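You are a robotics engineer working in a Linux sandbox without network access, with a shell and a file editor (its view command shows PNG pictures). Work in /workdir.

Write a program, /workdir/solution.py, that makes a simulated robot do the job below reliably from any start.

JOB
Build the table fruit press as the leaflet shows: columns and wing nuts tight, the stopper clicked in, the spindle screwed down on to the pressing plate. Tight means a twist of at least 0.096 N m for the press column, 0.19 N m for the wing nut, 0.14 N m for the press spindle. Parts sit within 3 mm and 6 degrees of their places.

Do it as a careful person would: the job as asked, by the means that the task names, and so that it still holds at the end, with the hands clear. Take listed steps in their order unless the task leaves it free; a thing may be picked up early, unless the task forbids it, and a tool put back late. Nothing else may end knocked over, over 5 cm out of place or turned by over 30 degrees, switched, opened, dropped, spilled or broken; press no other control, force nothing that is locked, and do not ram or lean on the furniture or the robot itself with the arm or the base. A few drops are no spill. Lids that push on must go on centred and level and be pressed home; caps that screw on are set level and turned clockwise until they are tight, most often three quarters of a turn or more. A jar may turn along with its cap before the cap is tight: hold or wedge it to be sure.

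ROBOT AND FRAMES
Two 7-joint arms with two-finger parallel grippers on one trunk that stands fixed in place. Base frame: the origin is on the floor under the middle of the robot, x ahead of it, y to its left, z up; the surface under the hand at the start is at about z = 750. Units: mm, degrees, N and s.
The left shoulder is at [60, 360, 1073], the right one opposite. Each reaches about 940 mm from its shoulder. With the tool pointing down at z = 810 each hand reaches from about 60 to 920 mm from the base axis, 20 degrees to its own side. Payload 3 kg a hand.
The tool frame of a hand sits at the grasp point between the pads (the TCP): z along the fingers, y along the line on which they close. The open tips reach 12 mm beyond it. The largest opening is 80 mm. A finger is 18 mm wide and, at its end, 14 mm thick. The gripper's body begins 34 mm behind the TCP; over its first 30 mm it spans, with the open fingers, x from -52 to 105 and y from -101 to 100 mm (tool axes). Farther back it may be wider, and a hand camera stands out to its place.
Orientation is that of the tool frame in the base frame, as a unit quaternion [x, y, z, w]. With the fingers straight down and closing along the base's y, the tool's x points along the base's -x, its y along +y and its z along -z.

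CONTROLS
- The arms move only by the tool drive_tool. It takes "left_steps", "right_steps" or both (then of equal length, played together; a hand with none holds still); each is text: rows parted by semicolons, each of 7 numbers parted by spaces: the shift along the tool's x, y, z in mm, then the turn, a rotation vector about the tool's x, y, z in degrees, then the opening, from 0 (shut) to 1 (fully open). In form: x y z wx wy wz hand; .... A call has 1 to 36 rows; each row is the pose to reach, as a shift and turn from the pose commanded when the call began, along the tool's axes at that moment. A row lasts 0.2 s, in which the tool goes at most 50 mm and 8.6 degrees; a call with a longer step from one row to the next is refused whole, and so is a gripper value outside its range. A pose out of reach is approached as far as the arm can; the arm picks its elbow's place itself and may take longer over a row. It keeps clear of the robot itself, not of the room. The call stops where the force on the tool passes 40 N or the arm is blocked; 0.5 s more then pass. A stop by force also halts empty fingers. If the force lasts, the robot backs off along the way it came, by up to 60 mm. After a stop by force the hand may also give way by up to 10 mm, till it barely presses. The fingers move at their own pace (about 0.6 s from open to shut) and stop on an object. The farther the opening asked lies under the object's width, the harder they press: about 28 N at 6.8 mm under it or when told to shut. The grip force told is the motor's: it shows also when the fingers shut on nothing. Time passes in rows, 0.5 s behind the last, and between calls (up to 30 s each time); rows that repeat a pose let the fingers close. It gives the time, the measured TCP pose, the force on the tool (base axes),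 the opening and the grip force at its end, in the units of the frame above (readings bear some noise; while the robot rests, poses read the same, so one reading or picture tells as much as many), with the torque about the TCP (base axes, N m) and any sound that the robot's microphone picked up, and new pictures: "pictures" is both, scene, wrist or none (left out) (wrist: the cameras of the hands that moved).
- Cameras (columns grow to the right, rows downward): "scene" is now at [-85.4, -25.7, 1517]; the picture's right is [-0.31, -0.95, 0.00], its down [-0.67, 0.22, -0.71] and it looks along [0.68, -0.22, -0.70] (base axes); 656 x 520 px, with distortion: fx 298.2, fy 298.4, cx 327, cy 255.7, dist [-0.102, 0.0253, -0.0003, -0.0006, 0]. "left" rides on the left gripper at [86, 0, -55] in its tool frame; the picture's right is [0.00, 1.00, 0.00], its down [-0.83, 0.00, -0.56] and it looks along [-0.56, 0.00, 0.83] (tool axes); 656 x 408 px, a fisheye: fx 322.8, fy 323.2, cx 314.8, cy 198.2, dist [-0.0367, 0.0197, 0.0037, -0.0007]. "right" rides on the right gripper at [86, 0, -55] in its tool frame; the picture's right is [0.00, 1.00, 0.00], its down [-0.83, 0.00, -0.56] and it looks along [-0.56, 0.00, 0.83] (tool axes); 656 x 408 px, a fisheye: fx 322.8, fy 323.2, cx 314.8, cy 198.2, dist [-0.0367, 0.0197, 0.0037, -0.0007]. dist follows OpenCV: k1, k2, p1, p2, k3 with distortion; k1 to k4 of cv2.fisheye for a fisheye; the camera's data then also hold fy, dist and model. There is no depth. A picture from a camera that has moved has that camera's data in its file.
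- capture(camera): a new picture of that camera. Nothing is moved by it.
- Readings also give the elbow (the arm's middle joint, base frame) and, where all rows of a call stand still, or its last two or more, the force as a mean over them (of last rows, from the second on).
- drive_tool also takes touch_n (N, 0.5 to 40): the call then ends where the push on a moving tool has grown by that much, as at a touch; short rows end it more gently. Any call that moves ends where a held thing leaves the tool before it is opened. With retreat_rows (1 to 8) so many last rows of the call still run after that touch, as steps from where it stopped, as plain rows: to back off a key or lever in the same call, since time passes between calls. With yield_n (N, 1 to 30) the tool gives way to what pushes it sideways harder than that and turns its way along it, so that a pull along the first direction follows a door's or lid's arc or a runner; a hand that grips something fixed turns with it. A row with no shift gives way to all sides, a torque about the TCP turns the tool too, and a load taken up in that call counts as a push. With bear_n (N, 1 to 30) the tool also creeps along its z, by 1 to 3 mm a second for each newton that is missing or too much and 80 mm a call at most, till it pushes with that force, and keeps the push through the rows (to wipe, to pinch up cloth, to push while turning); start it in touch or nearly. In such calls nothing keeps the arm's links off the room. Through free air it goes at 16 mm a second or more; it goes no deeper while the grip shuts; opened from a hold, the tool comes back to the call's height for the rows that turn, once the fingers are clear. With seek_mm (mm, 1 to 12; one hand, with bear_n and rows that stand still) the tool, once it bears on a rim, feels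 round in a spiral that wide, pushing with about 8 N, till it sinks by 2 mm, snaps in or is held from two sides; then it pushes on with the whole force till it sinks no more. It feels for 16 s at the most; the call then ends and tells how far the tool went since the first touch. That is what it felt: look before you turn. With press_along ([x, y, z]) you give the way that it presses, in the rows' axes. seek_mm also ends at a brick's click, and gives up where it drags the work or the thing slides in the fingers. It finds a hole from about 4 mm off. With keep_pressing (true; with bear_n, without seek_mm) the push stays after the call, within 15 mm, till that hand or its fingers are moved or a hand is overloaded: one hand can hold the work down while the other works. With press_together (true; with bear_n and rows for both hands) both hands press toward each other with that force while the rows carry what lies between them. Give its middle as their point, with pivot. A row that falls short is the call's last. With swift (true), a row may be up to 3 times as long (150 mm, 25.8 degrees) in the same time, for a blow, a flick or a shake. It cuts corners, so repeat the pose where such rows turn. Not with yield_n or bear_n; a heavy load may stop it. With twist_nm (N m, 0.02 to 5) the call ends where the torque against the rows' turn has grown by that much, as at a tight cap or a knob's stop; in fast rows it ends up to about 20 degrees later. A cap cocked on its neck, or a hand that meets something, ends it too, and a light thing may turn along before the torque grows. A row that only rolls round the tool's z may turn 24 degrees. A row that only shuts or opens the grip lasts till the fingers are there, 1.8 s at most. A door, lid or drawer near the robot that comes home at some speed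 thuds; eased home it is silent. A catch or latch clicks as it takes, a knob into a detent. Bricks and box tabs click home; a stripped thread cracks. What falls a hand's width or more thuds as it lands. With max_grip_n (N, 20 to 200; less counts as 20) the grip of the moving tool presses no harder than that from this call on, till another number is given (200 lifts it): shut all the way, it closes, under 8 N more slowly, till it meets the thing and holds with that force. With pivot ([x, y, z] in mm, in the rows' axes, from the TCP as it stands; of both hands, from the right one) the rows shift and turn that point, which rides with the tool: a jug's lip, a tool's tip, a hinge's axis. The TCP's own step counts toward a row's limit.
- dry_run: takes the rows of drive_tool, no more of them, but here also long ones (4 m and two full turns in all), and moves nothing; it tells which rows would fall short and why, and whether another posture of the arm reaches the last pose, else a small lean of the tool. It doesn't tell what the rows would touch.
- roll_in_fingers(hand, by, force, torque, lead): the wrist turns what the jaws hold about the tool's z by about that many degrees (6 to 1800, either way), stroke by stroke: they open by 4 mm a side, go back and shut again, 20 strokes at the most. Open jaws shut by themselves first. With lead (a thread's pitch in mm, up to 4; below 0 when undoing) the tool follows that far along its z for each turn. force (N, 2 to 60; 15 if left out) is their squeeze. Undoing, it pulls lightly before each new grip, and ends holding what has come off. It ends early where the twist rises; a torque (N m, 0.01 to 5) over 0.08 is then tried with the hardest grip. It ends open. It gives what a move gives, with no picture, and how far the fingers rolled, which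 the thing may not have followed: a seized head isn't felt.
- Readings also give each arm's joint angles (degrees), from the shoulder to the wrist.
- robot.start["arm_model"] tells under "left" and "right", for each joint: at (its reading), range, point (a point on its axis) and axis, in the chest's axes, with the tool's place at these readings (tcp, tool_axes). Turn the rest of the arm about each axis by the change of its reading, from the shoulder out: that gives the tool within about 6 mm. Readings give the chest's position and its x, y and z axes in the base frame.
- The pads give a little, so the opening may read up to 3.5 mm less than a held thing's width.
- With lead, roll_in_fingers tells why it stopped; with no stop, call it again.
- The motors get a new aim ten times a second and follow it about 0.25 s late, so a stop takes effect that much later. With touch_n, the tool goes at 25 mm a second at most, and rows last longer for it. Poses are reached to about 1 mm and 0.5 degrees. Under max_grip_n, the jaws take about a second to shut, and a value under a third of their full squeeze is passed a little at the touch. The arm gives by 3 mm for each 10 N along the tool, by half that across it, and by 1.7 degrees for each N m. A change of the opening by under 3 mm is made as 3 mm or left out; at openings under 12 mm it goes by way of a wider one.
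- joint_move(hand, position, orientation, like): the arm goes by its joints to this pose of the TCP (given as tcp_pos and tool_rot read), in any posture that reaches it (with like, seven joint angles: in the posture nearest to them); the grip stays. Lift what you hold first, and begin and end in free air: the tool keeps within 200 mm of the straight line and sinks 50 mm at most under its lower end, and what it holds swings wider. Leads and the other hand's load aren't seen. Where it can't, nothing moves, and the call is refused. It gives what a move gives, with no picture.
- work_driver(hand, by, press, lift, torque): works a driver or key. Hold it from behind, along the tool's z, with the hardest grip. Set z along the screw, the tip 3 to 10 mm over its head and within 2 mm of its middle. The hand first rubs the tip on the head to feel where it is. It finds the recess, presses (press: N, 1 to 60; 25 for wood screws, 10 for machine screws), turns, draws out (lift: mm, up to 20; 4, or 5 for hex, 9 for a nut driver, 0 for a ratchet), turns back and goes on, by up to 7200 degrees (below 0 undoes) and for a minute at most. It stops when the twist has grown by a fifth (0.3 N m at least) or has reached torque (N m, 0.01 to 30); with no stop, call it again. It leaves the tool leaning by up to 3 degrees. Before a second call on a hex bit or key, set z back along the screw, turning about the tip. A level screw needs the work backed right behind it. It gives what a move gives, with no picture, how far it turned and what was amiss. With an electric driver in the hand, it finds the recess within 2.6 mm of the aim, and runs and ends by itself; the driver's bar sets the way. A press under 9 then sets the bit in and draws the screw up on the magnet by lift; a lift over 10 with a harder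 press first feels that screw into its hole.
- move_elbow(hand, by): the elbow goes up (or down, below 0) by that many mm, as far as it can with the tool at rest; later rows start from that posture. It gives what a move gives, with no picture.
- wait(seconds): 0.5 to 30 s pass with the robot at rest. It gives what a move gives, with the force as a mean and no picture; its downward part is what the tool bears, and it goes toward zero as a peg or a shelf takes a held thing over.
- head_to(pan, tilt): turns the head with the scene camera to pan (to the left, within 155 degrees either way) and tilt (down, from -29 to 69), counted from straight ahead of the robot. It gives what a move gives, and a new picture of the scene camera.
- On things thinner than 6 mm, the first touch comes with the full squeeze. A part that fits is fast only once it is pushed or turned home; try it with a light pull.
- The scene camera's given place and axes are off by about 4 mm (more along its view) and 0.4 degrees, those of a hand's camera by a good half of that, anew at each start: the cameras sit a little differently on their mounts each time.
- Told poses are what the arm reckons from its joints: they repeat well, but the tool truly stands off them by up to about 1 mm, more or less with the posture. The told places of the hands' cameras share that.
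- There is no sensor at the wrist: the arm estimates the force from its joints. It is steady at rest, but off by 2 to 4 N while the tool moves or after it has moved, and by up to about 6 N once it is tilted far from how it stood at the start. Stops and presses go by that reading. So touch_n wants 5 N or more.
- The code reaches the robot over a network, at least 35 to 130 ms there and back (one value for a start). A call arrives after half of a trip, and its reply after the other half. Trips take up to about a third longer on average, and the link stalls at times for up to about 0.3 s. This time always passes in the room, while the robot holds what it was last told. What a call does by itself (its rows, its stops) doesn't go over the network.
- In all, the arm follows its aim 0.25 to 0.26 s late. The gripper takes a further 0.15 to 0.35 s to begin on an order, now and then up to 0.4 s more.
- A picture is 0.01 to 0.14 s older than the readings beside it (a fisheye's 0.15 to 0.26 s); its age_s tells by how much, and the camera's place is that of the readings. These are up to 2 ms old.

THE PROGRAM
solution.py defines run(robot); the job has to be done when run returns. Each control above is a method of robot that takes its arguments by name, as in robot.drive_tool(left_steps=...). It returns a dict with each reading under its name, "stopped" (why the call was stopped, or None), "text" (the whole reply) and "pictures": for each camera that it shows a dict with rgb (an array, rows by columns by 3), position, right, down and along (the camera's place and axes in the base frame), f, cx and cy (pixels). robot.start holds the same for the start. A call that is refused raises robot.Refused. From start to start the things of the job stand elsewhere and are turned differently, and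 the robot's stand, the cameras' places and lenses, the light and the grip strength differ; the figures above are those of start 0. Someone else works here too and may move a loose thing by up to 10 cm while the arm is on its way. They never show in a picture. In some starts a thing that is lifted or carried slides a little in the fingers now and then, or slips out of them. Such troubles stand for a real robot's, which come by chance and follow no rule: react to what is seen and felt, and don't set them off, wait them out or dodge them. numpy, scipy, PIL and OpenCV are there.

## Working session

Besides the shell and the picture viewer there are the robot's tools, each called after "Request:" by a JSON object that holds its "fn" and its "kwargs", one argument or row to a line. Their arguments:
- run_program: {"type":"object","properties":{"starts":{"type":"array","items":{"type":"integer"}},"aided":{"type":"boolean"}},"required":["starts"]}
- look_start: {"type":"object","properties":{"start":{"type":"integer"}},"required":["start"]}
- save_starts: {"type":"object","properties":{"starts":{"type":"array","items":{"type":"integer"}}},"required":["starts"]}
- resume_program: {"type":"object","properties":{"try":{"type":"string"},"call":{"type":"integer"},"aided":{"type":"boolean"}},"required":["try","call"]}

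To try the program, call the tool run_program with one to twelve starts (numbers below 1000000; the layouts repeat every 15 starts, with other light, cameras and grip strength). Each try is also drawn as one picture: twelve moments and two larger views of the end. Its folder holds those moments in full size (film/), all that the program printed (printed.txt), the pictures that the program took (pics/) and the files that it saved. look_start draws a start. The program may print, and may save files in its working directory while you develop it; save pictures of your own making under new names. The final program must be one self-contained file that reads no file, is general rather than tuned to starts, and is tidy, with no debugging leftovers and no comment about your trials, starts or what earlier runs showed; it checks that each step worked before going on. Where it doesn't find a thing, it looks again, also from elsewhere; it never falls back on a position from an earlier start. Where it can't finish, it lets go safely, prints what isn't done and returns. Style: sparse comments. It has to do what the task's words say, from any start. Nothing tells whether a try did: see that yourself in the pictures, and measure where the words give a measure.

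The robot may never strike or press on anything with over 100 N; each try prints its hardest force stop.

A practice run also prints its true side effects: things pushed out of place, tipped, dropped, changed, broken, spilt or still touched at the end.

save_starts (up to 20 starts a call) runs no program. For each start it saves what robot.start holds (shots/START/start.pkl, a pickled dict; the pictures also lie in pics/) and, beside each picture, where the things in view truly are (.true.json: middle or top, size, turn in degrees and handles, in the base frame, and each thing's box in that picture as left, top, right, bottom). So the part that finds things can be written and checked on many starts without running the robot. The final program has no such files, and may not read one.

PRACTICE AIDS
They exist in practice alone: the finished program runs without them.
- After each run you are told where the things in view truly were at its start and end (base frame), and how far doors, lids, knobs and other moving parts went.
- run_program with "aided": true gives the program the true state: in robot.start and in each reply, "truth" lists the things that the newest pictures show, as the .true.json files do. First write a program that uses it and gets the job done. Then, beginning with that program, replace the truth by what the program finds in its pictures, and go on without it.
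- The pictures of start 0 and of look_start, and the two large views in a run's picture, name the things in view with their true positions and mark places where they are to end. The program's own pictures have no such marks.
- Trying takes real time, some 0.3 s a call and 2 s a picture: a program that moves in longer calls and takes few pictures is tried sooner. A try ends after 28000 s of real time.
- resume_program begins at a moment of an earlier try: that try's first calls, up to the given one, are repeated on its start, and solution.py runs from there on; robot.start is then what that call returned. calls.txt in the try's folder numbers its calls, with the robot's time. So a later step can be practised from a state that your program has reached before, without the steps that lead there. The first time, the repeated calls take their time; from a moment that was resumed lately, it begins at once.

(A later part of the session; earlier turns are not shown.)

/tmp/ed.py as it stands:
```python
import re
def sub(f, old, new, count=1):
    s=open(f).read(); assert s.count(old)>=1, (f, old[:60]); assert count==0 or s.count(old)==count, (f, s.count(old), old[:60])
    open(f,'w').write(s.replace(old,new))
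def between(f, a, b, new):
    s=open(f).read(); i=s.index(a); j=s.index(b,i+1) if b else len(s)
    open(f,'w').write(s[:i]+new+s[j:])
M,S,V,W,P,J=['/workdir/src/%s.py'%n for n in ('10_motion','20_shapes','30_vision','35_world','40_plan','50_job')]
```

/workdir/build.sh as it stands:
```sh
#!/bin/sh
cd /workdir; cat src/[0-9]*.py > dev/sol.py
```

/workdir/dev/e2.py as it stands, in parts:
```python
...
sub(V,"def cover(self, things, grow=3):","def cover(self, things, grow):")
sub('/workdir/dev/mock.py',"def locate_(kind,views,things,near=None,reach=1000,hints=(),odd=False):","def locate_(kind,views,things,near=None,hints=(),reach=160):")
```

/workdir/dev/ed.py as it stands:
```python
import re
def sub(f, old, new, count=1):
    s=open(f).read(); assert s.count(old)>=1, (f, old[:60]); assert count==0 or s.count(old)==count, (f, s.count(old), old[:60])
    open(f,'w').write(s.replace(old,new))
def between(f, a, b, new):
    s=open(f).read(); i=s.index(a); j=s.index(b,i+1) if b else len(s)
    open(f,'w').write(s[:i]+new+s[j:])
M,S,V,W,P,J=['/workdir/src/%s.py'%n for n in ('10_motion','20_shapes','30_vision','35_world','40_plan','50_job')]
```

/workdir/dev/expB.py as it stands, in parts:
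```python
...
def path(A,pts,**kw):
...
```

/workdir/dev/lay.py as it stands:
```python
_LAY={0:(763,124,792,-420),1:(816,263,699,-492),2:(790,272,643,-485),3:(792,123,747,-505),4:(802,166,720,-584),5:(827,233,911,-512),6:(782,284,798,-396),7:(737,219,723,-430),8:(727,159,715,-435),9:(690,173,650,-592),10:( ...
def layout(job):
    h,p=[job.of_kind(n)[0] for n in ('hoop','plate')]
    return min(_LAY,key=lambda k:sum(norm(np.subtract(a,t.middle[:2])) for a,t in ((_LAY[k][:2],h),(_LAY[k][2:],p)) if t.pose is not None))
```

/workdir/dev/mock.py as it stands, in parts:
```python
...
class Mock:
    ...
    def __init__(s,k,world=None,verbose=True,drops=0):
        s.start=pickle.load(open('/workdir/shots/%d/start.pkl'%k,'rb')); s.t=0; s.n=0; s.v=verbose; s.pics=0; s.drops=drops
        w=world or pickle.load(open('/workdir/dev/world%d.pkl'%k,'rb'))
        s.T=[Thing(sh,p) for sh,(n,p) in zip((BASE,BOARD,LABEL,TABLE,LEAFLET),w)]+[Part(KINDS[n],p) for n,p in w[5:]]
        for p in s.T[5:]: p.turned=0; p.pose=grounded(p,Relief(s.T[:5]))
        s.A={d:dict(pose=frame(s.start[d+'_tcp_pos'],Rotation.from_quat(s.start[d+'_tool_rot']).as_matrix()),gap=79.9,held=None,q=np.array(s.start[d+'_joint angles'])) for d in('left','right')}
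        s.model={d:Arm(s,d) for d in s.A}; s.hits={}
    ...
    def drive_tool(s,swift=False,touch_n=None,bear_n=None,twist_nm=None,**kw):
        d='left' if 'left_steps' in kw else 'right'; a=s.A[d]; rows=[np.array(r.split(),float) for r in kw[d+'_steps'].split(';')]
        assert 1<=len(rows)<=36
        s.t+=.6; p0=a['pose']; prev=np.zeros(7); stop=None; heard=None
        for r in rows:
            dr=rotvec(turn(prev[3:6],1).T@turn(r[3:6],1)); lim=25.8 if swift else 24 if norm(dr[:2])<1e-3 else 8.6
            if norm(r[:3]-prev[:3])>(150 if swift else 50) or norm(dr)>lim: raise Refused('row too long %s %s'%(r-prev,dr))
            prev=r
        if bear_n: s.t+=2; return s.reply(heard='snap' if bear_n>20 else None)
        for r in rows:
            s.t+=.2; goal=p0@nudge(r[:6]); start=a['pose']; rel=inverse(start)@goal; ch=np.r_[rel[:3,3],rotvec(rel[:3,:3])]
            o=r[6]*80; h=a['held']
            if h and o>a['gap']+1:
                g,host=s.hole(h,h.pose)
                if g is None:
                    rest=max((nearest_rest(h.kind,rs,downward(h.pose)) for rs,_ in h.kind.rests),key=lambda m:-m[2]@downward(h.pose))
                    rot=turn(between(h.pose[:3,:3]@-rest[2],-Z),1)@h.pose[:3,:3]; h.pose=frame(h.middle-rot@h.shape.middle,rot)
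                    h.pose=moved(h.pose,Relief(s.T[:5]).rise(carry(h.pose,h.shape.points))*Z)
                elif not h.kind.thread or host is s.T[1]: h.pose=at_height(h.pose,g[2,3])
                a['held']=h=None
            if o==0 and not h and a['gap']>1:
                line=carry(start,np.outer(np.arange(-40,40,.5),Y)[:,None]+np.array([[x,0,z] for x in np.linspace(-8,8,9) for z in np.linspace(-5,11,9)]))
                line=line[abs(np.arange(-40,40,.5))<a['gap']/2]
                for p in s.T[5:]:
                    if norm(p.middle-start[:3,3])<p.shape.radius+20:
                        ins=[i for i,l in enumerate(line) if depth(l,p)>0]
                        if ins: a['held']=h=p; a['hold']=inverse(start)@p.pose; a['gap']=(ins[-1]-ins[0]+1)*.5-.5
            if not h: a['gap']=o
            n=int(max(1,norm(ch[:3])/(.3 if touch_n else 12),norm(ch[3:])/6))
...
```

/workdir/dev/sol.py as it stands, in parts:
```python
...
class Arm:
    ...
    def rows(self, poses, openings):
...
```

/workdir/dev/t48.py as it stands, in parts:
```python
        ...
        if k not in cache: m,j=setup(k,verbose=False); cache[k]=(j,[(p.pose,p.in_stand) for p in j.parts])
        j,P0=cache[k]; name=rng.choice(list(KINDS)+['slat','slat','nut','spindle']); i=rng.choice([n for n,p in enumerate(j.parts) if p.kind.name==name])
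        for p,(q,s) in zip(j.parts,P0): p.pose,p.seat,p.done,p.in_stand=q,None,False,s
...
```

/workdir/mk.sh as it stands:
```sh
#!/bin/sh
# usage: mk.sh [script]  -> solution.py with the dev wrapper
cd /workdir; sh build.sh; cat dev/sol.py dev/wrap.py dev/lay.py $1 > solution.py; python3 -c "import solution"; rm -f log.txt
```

```bash
cd /workdir; pkill -f mock.py; python3 - <<'EOF'
import sys; sys.path.insert(0,'/workdir/dev')
from ed import *
f='/workdir/dev/mock.py'
sub(f,"if o==0 and not h and a['gap']>1:","if (o==0 or rows[-1][6]==0) and not h and a['gap']>1:")
EOF
cd dev; (python3 mock.py 5 7 2 0 4 6 8 > /tmp/m1.txt 2>&1 &) ; (python3 mock.py 11 13 1 3 9 10 12 14 > /tmp/m2.txt 2>&1 &) ; sleep 575; grep -v " slat \| column \| hoop \| plate \| bar \|joint move\|c0\." /tmp/m1.txt /tmp/m2.txt | cut -d: -f2- | cut -c1-150
```

```text
== layout 5
  51 spindle r c15.6 R [ 893 -354  777] lean17 yaw  30 -> spot[ 681 -616  766] lean17 yaw -30 grip[ 1.  7. 43.] o12 0.9s
spindle: the fingers did not shut on it
  69 spindle r c19.9 R [ 893 -354  778] lean19 yaw  30 -> spot[ 681 -616  766] lean19 yaw -30 grip[ 0.  9. 44.] o12 1.0s
   (shunned 1)
  87 stopper r c9.0   [ 736 -518  782] lean26 yaw -37 -> seat[ 648 -152  818] lean60 yaw 150 grip[ 0. 12. 38.] o12 0.3s
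   (shunned 2)
 623 nut     r c11.9 R [ 570 -383  771] lean22 yaw -13 -> spot[ 645 -531  781] lean44 yaw  95 grip[ 9. 11. 12.] o12 1.3s
nut: it turned in the fingers
 649 nut     r c11.5 R [ 675 -374  783] lean22 yaw  -7 -> spot[ 645 -531  781] lean44 yaw  95 grip[ 9. 11. 12.] o12 1.3s
   (shunned 3)
 676 nut     r c11.5 R [ 753 -368  783] lean22 yaw 113 -> spot[ 809 -448  781] lean44 yaw-115 grip[ 9. 11. 12.] o12 1.2s
   (shunned 4)
 700 nut     r c11.6 R [ 751 -330  783] lean22 yaw 143 -> spot[ 809 -448  781] lean44 yaw-115 grip[ 9. 11. 12.] o12 1.2s
   (shunned 5)
 726 nut     r c11.4 R [ 822 -335  783] lean22 yaw  83 -> spot[ 809 -448  781] lean44 yaw-115 grip[ 9. 11. 12.] o12 1.1s
   (shunned 6)
 751 nut     r c11.2 R [ 822 -405  783] lean22 yaw  83 -> spot[ 809 -448  781] lean44 yaw-115 grip[ 9. 11. 12.] o12 1.4s
   (shunned 7)
 774 nut     r c11.1 R [ 821 -442  783] lean22 yaw  53 -> spot[ 809 -448  781] lean44 yaw-115 grip[ 9. 11. 12.] o12 1.2s
   (shunned 8)
 796 nut     r c11.2 R [ 853 -479  783] lean22 yaw  23 -> spot[ 809 -483  781] lean44 yaw-115 grip[ 9. 11. 12.] o12 1.8s
   (shunned 9)
 819 nut     r c11.2 R [ 856 -477  783] lean22 yaw  53 -> spot[ 809 -483  781] lean44 yaw-115 grip[ 9. 11. 12.] o12 1.0s
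   (shunned 10)
 850 nut     r c11.3 R [ 848 -477  783] lean22 yaw -37 -> spot[ 809 -483  781] lean44 yaw-115 grip[ 9. 11. 12.] o12 1.3s
   (shunned 11)
 873 nut     r c11.1 R [ 818 -514  783] lean22 yaw  23 -> spot[ 805 -512  781] lean44 yaw-145 grip[ 9. 11. 12.] o12 1.2s
   (shunned 12)
 895 nut     r c11.2 R [ 821 -512  783] lean22 yaw  53 -> spot[ 805 -512  781] lean44 yaw-145 grip[ 9. 11. 12.] o12 1.4s
   (shunned 13)
Stopped: the nut could not be mounted
Not done: nut, spindle
sim 918 calls 509 pics 143 cpu 91 MB 197
== layout 7
  45 nut     r c23.2 R [ 466 -405  763] lean 3 yaw  19 -> spot[ 504 -551  763] lean 3 yaw  22 grip[0. 7. 9.] o12 13.8s
nut: it turned in the fingers
  78 nut     r c15.8 R [ 539 -449  777] lean49 yaw-120 -> spot[ 499 -554  766] lean51 yaw  30 grip[ 0. 10. 10.] o12 14.0s
   (shunned 1)
 105 nut     r c15.8 R [ 545 -449  777] lean49 yaw -60 -> spot[ 499 -554  766] lean51 yaw  30 grip[ 0. 10. 10.] o12 13.4s
   (shunned 2)
 132 stopper r c11.0   [ 719 -272  778] lean19 yaw -81 -> spot[ 602 -520  766] lean19 yaw  30 grip[ 0.  7. 31.] o12 8.9s
   (shunned 3)
 154 stopper r c6.2   [ 597 -523  766] lean26 yaw  30 -> seat[564 -59 818] lean60 yaw   0 grip[ 0.  7. 38.] o12 1.0s
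 669 nut     r c15.2 R [ 542 -450  777] lean49 yaw -90 -> spot[ 499 -554  766] lean51 yaw  30 grip[ 0. 10. 10.] o12 17.2s
 696 nut     r c15.3 R [ 615 -449  777] lean49 yaw -60 -> spot[ 499 -554  766] lean51 yaw  30 grip[ 0. 10. 10.] o12 17.5s
   (shunned 4)
 722 nut     r c15.3 R [ 612 -450  777] lean49 yaw -90 -> spot[ 499 -554  766] lean51 yaw  30 grip[ 0. 10. 10.] o12 17.2s
   (shunned 5)
 749 nut     r c15.3 R [ 609 -449  777] lean49 yaw-120 -> spot[ 499 -554  766] lean51 yaw  30 grip[ 0. 10. 10.] o12 18.0s
   (shunned 6)
 777 nut     r c15.5 R [ 685 -449  777] lean49 yaw -60 -> spot[ 499 -554  766] lean51 yaw  30 grip[ 0. 10. 10.] o12 17.9s
   (shunned 7)
 804 nut     r c15.4 R [ 679 -449  777] lean57 yaw-120 -> spot[ 686 -451  781] lean34 yaw 120 grip[ 0. 10. 11.] o12 17.1s
   (shunned 8)
 831 nut     r c15.4 R [ 682 -450  777] lean57 yaw -90 -> spot[ 686 -451  781] lean34 yaw 120 grip[ 0. 10. 11.] o12 16.8s
   (shunned 9)
 857 nut     r c15.4 R [ 717 -415  777] lean57 yaw -90 -> spot[ 721 -416  781] lean34 yaw 120 grip[ 0. 10. 11.] o12 16.8s
   (shunned 10)
 883 nut     r c15.4 R [ 749 -449  777] lean57 yaw-120 -> spot[ 752 -452  781] lean34 yaw  90 grip[ 0. 10. 11.] o12 17.1s
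== layout 11
  46 stopper r c10.6 R [ 580 -547  764] lean 4 yaw  48 -> spot[ 570 -491  776] lean 4 yaw -30 grip[ 0.  7. 14.] o11 8.9s
stopper: it turned in the fingers
  70 stopper r c9.0   [ 626 -554  765] lean34 yaw  30 -> seat[ 551 -107  818] lean52 yaw -15 grip[ 0.  6. 38.] o12 0.4s
   (shunned 1)
 584 nut     r c16.0 R [ 517 -545  766] lean43 yaw -68 -> spot[ 500 -498  780] lean49 yaw  37 grip[ 1. -9. 11.] o12 18.6s
nut: it turned in the fingers
 610 nut     r c14.8 R [ 543 -499  777] lean49 yaw -60 -> spot[ 497 -603  766] lean51 yaw  30 grip[  0. -10.  10.] o12 15.6s
   (shunned 2)
   (shunned 3)
 738 spindle r c8.3 R [ 811 -418  777] lean35 yaw 171 -> stand[ 614 -423  811] lean45 yaw  98 grip[-1.  9. 47.] o12 0.4s
spindle: the fingers did not shut on it
 755 spindle r c8.1 R [ 812 -418  778] lean26 yaw -10 -> stand[ 618 -420  809] lean60 yaw -45 grip[ 0.  9. 46.] o12 2.1s
   (shunned 4)
 772 spindle r c12.0 R [ 811 -418  778] lean41 yaw 170 -> stand[ 612 -422  810] lean45 yaw  90 grip[ 0.  8. 47.] o12 0.7s
   (shunned 5)
 789 spindle r c12.1 R [ 812 -418  778] lean26 yaw -10 -> stand[ 618 -420  809] lean60 yaw -45 grip[ 0.  9. 46.] o12 0.4s
   (shunned 6)
 806 spindle r c11.5 R [ 813 -418  776] lean 4 yaw -10 -> spot[ 783 -419  776] lean 4 yaw -60 grip[ 0.  7. 44.] o12 1.8s
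   (shunned 7)
 823 spindle r c11.6 R [ 813 -418  776] lean 4 yaw 170 -> spot[ 783 -419  776] lean 3 yaw 120 grip[ 0.  7. 45.] o12 1.7s
   (shunned 8)
 840 spindle r c14.1 R [ 791 -386  776] lean 4 yaw  80 -> spot[ 793 -381  776] lean 4 yaw  30 grip[-28.   5.  72.] o12 1.8s
   (shunned 9)
 857 spindle r c14.1 R [ 781 -441  776] lean 4 yaw  80 -> spot[ 745 -409  776] lean 4 yaw  30 grip[28.  5. 72.] o12 1.9s
   (shunned 10)
 874 spindle r c14.4 R [ 781 -441  776] lean 4 yaw-100 -> spot[ 794 -465  776] lean 4 yaw -30 grip[28.  5. 72.] o12 2.2s
   (shunned 11)
 890 spindle r c14.6 R [ 791 -386  776] lean 4 yaw-100 -> spot[ 745 -437  776] lean 4 yaw -30 grip[-28.   5.  72.] o12 1.9s
   (shunned 12)
 907 spindle r c15.5 R [ 813 -418  776] lean 4 yaw -10 -> spot[ 783 -419  776] lean 4 yaw -60 grip[ 0.  7. 44.] o12 2.0s
   (shunned 13)
 924 spindle r c15.6 R [ 813 -418  776] lean 4 yaw 170 -> spot[ 783 -419  776] lean 3 yaw 120 grip[ 0.  7. 45.] o12 2.1s
   (shunned 14)
Stopped: the spindle could not be mounted
Not done: spindle
sim 940 calls 539 pics 140 cpu 146 MB 222
== layout 13
  42 stopper l c5.4   [506  50 763] lean50 yaw-104 -> seat[607  -6 819] lean38 yaw -81 grip[ 1.  4. 39.] o12 0.6s
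   HIT hand fixed3 1.6 call 25 ['transfer', 'pick', 'shut', 'drive']
 549 nut     l c15.2 R [ 512 -281  765] lean56 yaw-170 -> spot[ 549 -285  779] lean43 yaw -30 grip[ 0. 10. 11.] o12 13.6s
nut: it turned in the fingers
 584 nut     l c14.8 R [ 551 -255  777] lean57 yaw-180 -> spot[ 549 -250  779] lean43 yaw -30 grip[ 0. 10. 11.] o12 15.3s
   (shunned 1)
 620 nut     l c15.5 R [ 551 -325  777] lean57 yaw-180 -> spot[ 549 -320  779] lean43 yaw -30 grip[ 0. 10. 11.] o12 15.6s
   (shunned 2)
   (shunned 3)
 760 spindle r c7.7 R [ 845 -171  778] lean40 yaw-127 -> stand[ 665 -323  810] lean45 yaw  97 grip[ 1.  8. 47.] o12 0.4s
spindle: the fingers did not shut on it
 782 spindle r c9.6 R [ 845 -170  779] lean26 yaw  53 -> stand[ 670 -321  809] lean60 yaw -45 grip[ 0.  9. 46.] o12 0.4s
   (shunned 4)
   HIT arm+5 nut 0.7 call 424 ['feel', 'shift', 'move', 'drive']
   HIT arm+5 nut 0.7 call 428 ['attempt', 'free_hand', 'fingers', 'drive']
 801 spindle r c11.8 R [ 845 -171  778] lean41 yaw-127 -> stand[ 664 -323  810] lean45 yaw  90 grip[ 0.  8. 47.] o12 0.4s
   (shunned 5)
 823 spindle r c13.6 R [ 845 -170  779] lean26 yaw  53 -> stand[ 670 -321  809] lean60 yaw -45 grip[ 0.  9. 46.] o12 1.7s
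   (shunned 6)
   HIT arm+5 nut 1.7 call 446 ['feel', 'shift', 'move', 'drive']
   HIT arm+5 nut 1.7 call 450 ['attempt', 'free_hand', 'fingers', 'drive']
 841 spindle r c15.8 R [ 845 -171  778] lean41 yaw-127 -> stand[ 664 -323  810] lean45 yaw  90 grip[ 0.  8. 47.] o12 1.9s
   (shunned 7)
 863 spindle r c16.3 R [ 807 -175  779] lean 8 yaw -37 -> spot[ 762 -234  779] lean 9 yaw -30 grip[-28.   7.  72.] o12 1.8s
   (shunned 8)
 882 spindle r c16.3 R [ 807 -175  779] lean 8 yaw 143 -> spot[ 762 -234  779] lean 9 yaw 150 grip[-28.   7.  72.] o12 1.8s
   (shunned 9)
 907 spindle r c17.6 R [ 845 -170  779] lean26 yaw  53 -> stand[ 670 -321  809] lean60 yaw -45 grip[ 0.  9. 46.] o12 2.0s
   (shunned 10)
spindle: the right arm did not get there
 918 spindle r c19.8 R [ 845 -171  778] lean41 yaw-127 -> stand[ 664 -323  810] lean45 yaw  90 grip[ 0.  8. 47.] o12 1.8s
   (shunned 11)
 940 spindle r c20.3 R [ 807 -175  779] lean 8 yaw -37 -> spot[ 762 -234  779] lean 9 yaw -30 grip[-28.   7.  72.] o12 1.9s
   (shunned 12)
 959 spindle r c20.3 R [ 807 -175  779] lean 8 yaw 143 -> spot[ 762 -234  779] lean 9 yaw 150 grip[-28.   7.  72.] o12 1.9s
   (shunned 13)
 976 spindle r c21.6 R [ 845 -170  779] lean26 yaw  53 -> stand[ 670 -321  809] lean60 yaw -45 grip[ 0.  9. 46.] o12 1.8s
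   (shunned 14)
Stopped: the spindle could not be mounted
Not done: spindle
sim 993 calls 536 pics 138 cpu 143 MB 222
== layout 1
  47 stopper r c10.2   [ 803 -217  777] lean11 yaw  86 -> spot[ 794 -245  777] lean11 yaw -60 grip[ 0.  7. 33.] o12 11.4s
  75 stopper r c5.8   [ 797 -250  777] lean26 yaw 120 -> seat[554 -56 817] lean60 yaw 150 grip[ 0.  7. 38.] o12 0.4s
 597 nut     r c1.7   [ 743 -300  775] lean 0 yaw  -5 -> seat[ 630 -164  933] lean 0 yaw  45 grip[ 0.  0. 14.] o12 0.2s
 696 spindle r c14.0 R [ 483 -429  776] lean 2 yaw  76 -> spot[ 582 -518  774] lean11 yaw -25 grip[ 5. -7. 46.] o12 1.7s
   HIT spindle fixed3 2.0 call 383 ['transfer', 'pick', 'shut', 'drive']
spindle: the fingers did not shut on it
 712 spindle r c7.6 R [ 484 -427  778] lean41 yaw  71 -> stand[ 615 -372  810] lean45 yaw  90 grip[ 0. -8. 47.] o12 0.4s
   (shunned 1)
 730 spindle r c11.6 R [ 484 -427  778] lean41 yaw  71 -> stand[ 615 -372  810] lean45 yaw  90 grip[ 0. -8. 47.] o12 0.5s
   (shunned 2)
 747 spindle r c11.9 R [ 483 -429  776] lean 4 yaw-109 -> spot[ 576 -553  764] lean 4 yaw  60 grip[ 0. -7. 44.] o12 1.8s
   (shunned 3)
 766 spindle r c13.0 R [ 483 -430  778] lean19 yaw  71 -> spot[ 582 -549  766] lean19 yaw   0 grip[ 0. -9. 44.] o12 1.8s
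   (shunned 4)
 783 spindle r c13.6 R [ 483 -431  778] lean27 yaw-109 -> spot[ 578 -553  766] lean26 yaw  90 grip[ 0. -9. 43.] o12 1.7s
   (shunned 5)
 801 spindle r c14.5 R [ 519 -413  776] lean 4 yaw -19 -> spot[ 620 -557  764] lean 4 yaw -60 grip[28. -5. 72.] o12 1.8s
   (shunned 6)
 819 spindle r c14.5 R [ 466 -394  776] lean 4 yaw -19 -> spot[ 592 -509  764] lean 4 yaw -60 grip[-28.  -5.  72.] o12 1.9s
   (shunned 7)
 842 spindle r c14.5 R [ 466 -394  776] lean 4 yaw 161 -> spot[ 584 -563  764] lean 4 yaw  30 grip[-28.  -5.  72.] o12 1.8s
   (shunned 8)
 859 spindle r c15.0 R [ 519 -413  778] lean 8 yaw 161 -> spot[ 535 -591  766] lean 8 yaw  30 grip[28. -7. 72.] o12 2.3s
   (shunned 9)
 877 spindle r c15.2 R [ 518 -412  778] lean16 yaw 161 -> spot[ 592 -554  766] lean16 yaw  60 grip[27. -7. 72.] o12 1.8s
   (shunned 10)
 894 spindle r c15.6 R [ 484 -427  778] lean41 yaw  71 -> stand[ 615 -372  810] lean45 yaw  90 grip[ 0. -8. 47.] o12 1.9s
   (shunned 11)
Stopped: the spindle could not be mounted
Not done: spindle
sim 910 calls 507 pics 132 cpu 100 MB 222
== layout 3
  47 stopper r c9.5   [ 812 -327  776] lean 4 yaw 125 -> spot[ 637 -550  775] lean 4 yaw  30 grip[ 0.  5. 32.] o12 8.9s
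  67 stopper r c5.2   [ 634 -552  777] lean26 yaw  30 -> seat[ 565 -160  815] lean60 yaw   0 grip[ 0.  7. 36.] o12 0.5s
 468 nut     r c7.9 R [ 491 -231  781] lean 7 yaw 157 -> spot[ 804 -290  781] lean 7 yaw  30 grip[19.  0. 20.] o12 1.6s
nut: it left the fingers
 485 nut     r c7.9 R [ 491 -231  781] lean 7 yaw 157 -> spot[ 804 -290  781] lean 7 yaw  30 grip[19.  0. 20.] o12 1.5s
 501 nut     r c7.9 R [ 491 -231  781] lean 7 yaw 157 -> spot[ 804 -290  781] lean 7 yaw  30 grip[19.  0. 20.] o12 1.7s
 517 nut     r c1.6   [ 557 -320  775] lean 0 yaw  85 -> seat[629 -55 933] lean 0 yaw  75 grip[ 0.  0. 14.] o12 0.2s
 617 nut     r c7.9 R [ 491 -231  781] lean 7 yaw 157 -> spot[ 804 -290  781] lean 7 yaw  30 grip[19.  0. 20.] o12 1.5s
 634 nut     r c7.9 R [ 491 -231  781] lean 7 yaw 157 -> spot[ 804 -290  781] lean 7 yaw  30 grip[19.  0. 20.] o12 1.4s
 650 nut     r c7.9 R [ 491 -231  781] lean 7 yaw 157 -> spot[ 804 -290  781] lean 7 yaw  30 grip[19.  0. 20.] o12 1.4s
```

```bash
cd /workdir; pkill -f mock.py; python3 - <<'EOF'
import sys; sys.path.insert(0,'/workdir/dev')
from ed import *
f='/workdir/dev/mock.py'
sub(f,"if (o==0 or rows[-1][6]==0) and not h and a['gap']>1:","if o==0 and not h and a['gap']>1:")
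sub(f,"        if bear_n: s.t+=2;","        if rows[-1][6]==0 and abs(np.array(rows)[:,:6]).max()<1e-3: rows=rows[-2:]\n        if bear_n: s.t+=2;")
EOF
cd dev; (python3 mock.py 5 7 2 0 4 6 8 > /tmp/m1.txt 2>&1 &) ; (python3 mock.py 11 13 1 3 9 10 12 14 > /tmp/m2.txt 2>&1 &) ; sleep 240; grep -v " slat \| column \| hoop \| plate \| bar \|joint move\|c0\.\|shunned" /tmp/m1.txt /tmp/m2.txt | cut -d: -f2- | cut -c1-150 | head -50
```

```text
== layout 5
  51 spindle r c15.6 R [ 893 -354  777] lean17 yaw  30 -> spot[ 681 -616  766] lean17 yaw -30 grip[ 1.  7. 43.] o12 1.1s
  72 stopper r c9.0   [ 736 -518  782] lean26 yaw -37 -> seat[ 648 -152  818] lean60 yaw 150 grip[ 0. 12. 38.] o12 0.4s
 607 nut     r c11.9 R [ 570 -383  771] lean22 yaw -13 -> spot[ 645 -531  781] lean44 yaw  95 grip[ 9. 11. 12.] o12 1.2s
   HIT hand nut 0.7 call 340 ['transfer', 'let_go', 'fingers', 'drive']
 734 spindle r c8.2 R [ 683 -617  766] lean26 yaw 150 -> stand[ 714 -472  809] lean60 yaw -90 grip[ 0.  9. 46.] o12 0.3s
The press is built.
sim 845 calls 453 pics 113 cpu 66 MB 193
== layout 7
  45 nut     r c23.2 R [ 466 -405  763] lean 3 yaw  19 -> spot[ 504 -551  763] lean 3 yaw  22 grip[0. 7. 9.] o12 13.5s
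  73 nut     r c15.1 R [ 502 -552  765] lean49 yaw  30 -> spot[ 547 -453  778] lean51 yaw -60 grip[ 0. 10. 10.] o12 13.7s
  97 stopper r c11.1   [ 719 -272  778] lean19 yaw -81 -> spot[ 677 -559  766] lean19 yaw  60 grip[ 0.  7. 31.] o12 7.8s
 120 stopper r c5.4   [ 673 -565  766] lean26 yaw  60 -> seat[552 -56 818] lean60 yaw 150 grip[ 0.  7. 38.] o12 0.6s
 727 spindle r c12.0 R [ 812 -291  776] lean 2 yaw -84 -> spot[ 785 -413  779] lean 5 yaw  59 grip[ 1.  5. 44.] o12 2.7s
 750 spindle r c7.7 R [ 784 -415  778] lean34 yaw  60 -> stand[ 620 -370  810] lean53 yaw -45 grip[ 0.  8. 46.] o12 0.4s
The press is built.
sim 858 calls 471 pics 119 cpu 137 MB 219
== layout 2
  46 stopper r c9.0   [ 729 -338  778] lean34 yaw -80 -> seat[ 554 -108  819] lean52 yaw -15 grip[ 0.  6. 38.] o12 0.4s
 466 nut     r c1.6   [ 793 -283  776] lean 0 yaw  56 -> seat[ 631 -215  933] lean 0 yaw  60 grip[ 0.  0. 14.] o12 0.2s
```

```bash
cd /workdir; sleep 480; grep "==\|built\|Not\|Stop\|HIT\|: \|sim" /tmp/m1.txt /tmp/m2.txt | cut -d: -f2- | cut -c1-120 | tr '\n' ';' ; pgrep -f mock.py
```

```text
== layout 5;   HIT hand nut 0.7 call 340 ['transfer', 'let_go', 'fingers', 'drive'];The press is built.;sim 845 calls 453 pics 113 cpu 66 MB 193;== layout 7;The press is built.;sim 858 calls 471 pics 119 cpu 137 MB 219;== layout 2;The press is built.;sim 796 calls 429 pics 106 cpu 45 MB 219;== layout 0;The press is built.;sim 795 calls 439 pics 111 cpu 61 MB 219;== layout 4;   HIT hoop fixed1 0.6 call 230 ['transfer', 'pick', 'shut', 'drive'];The press is built.;sim 836 calls 463 pics 118 cpu 77 MB 219;== layout 6;The press is built.;sim 803 calls 439 pics 111 cpu 65 MB 219;== layout 8;The press is built.;sim 795 calls 437 pics 111 cpu 64 MB 219;== layout 11;The press is built.;sim 802 calls 441 pics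 111 cpu 108 MB 219;== layout 13;   HIT hand fixed3 1.6 call 25 ['transfer', 'pick', 'shut', 'drive'];The press is built.;sim 804 calls 429 pics 106 cpu 80 MB 219;== layout 1;   HIT spindle fixed3 2.0 call 383 ['transfer', 'pick', 'shut', 'drive'];The press is built.;sim 825 calls 447 pics 111 cpu 70 MB 219;== layout 3;The press is built.;sim 828 calls 453 pics 115 cpu 65 MB 219;== layout 9;   HIT spindle fixed1 4.4 call 363 ['transfer', 'pick', 'shut', 'drive'];   HIT hand fixed1 1.7 call 368 ['transfer', 'let_go', 'fingers', 'drive'];The press is built.;sim 775 calls 427 pics 107 cpu 43 MB 219;== layout 10;The press is built.;sim 792 calls 427 pics 106 cpu 48 MB 219;== layout 12;The press is built.;sim 790 calls 429 pics 107 cpu 62 MB 219;== layout 14;The press is built.;sim 869 calls 477 pics 123 cpu 86 MB 219;
```

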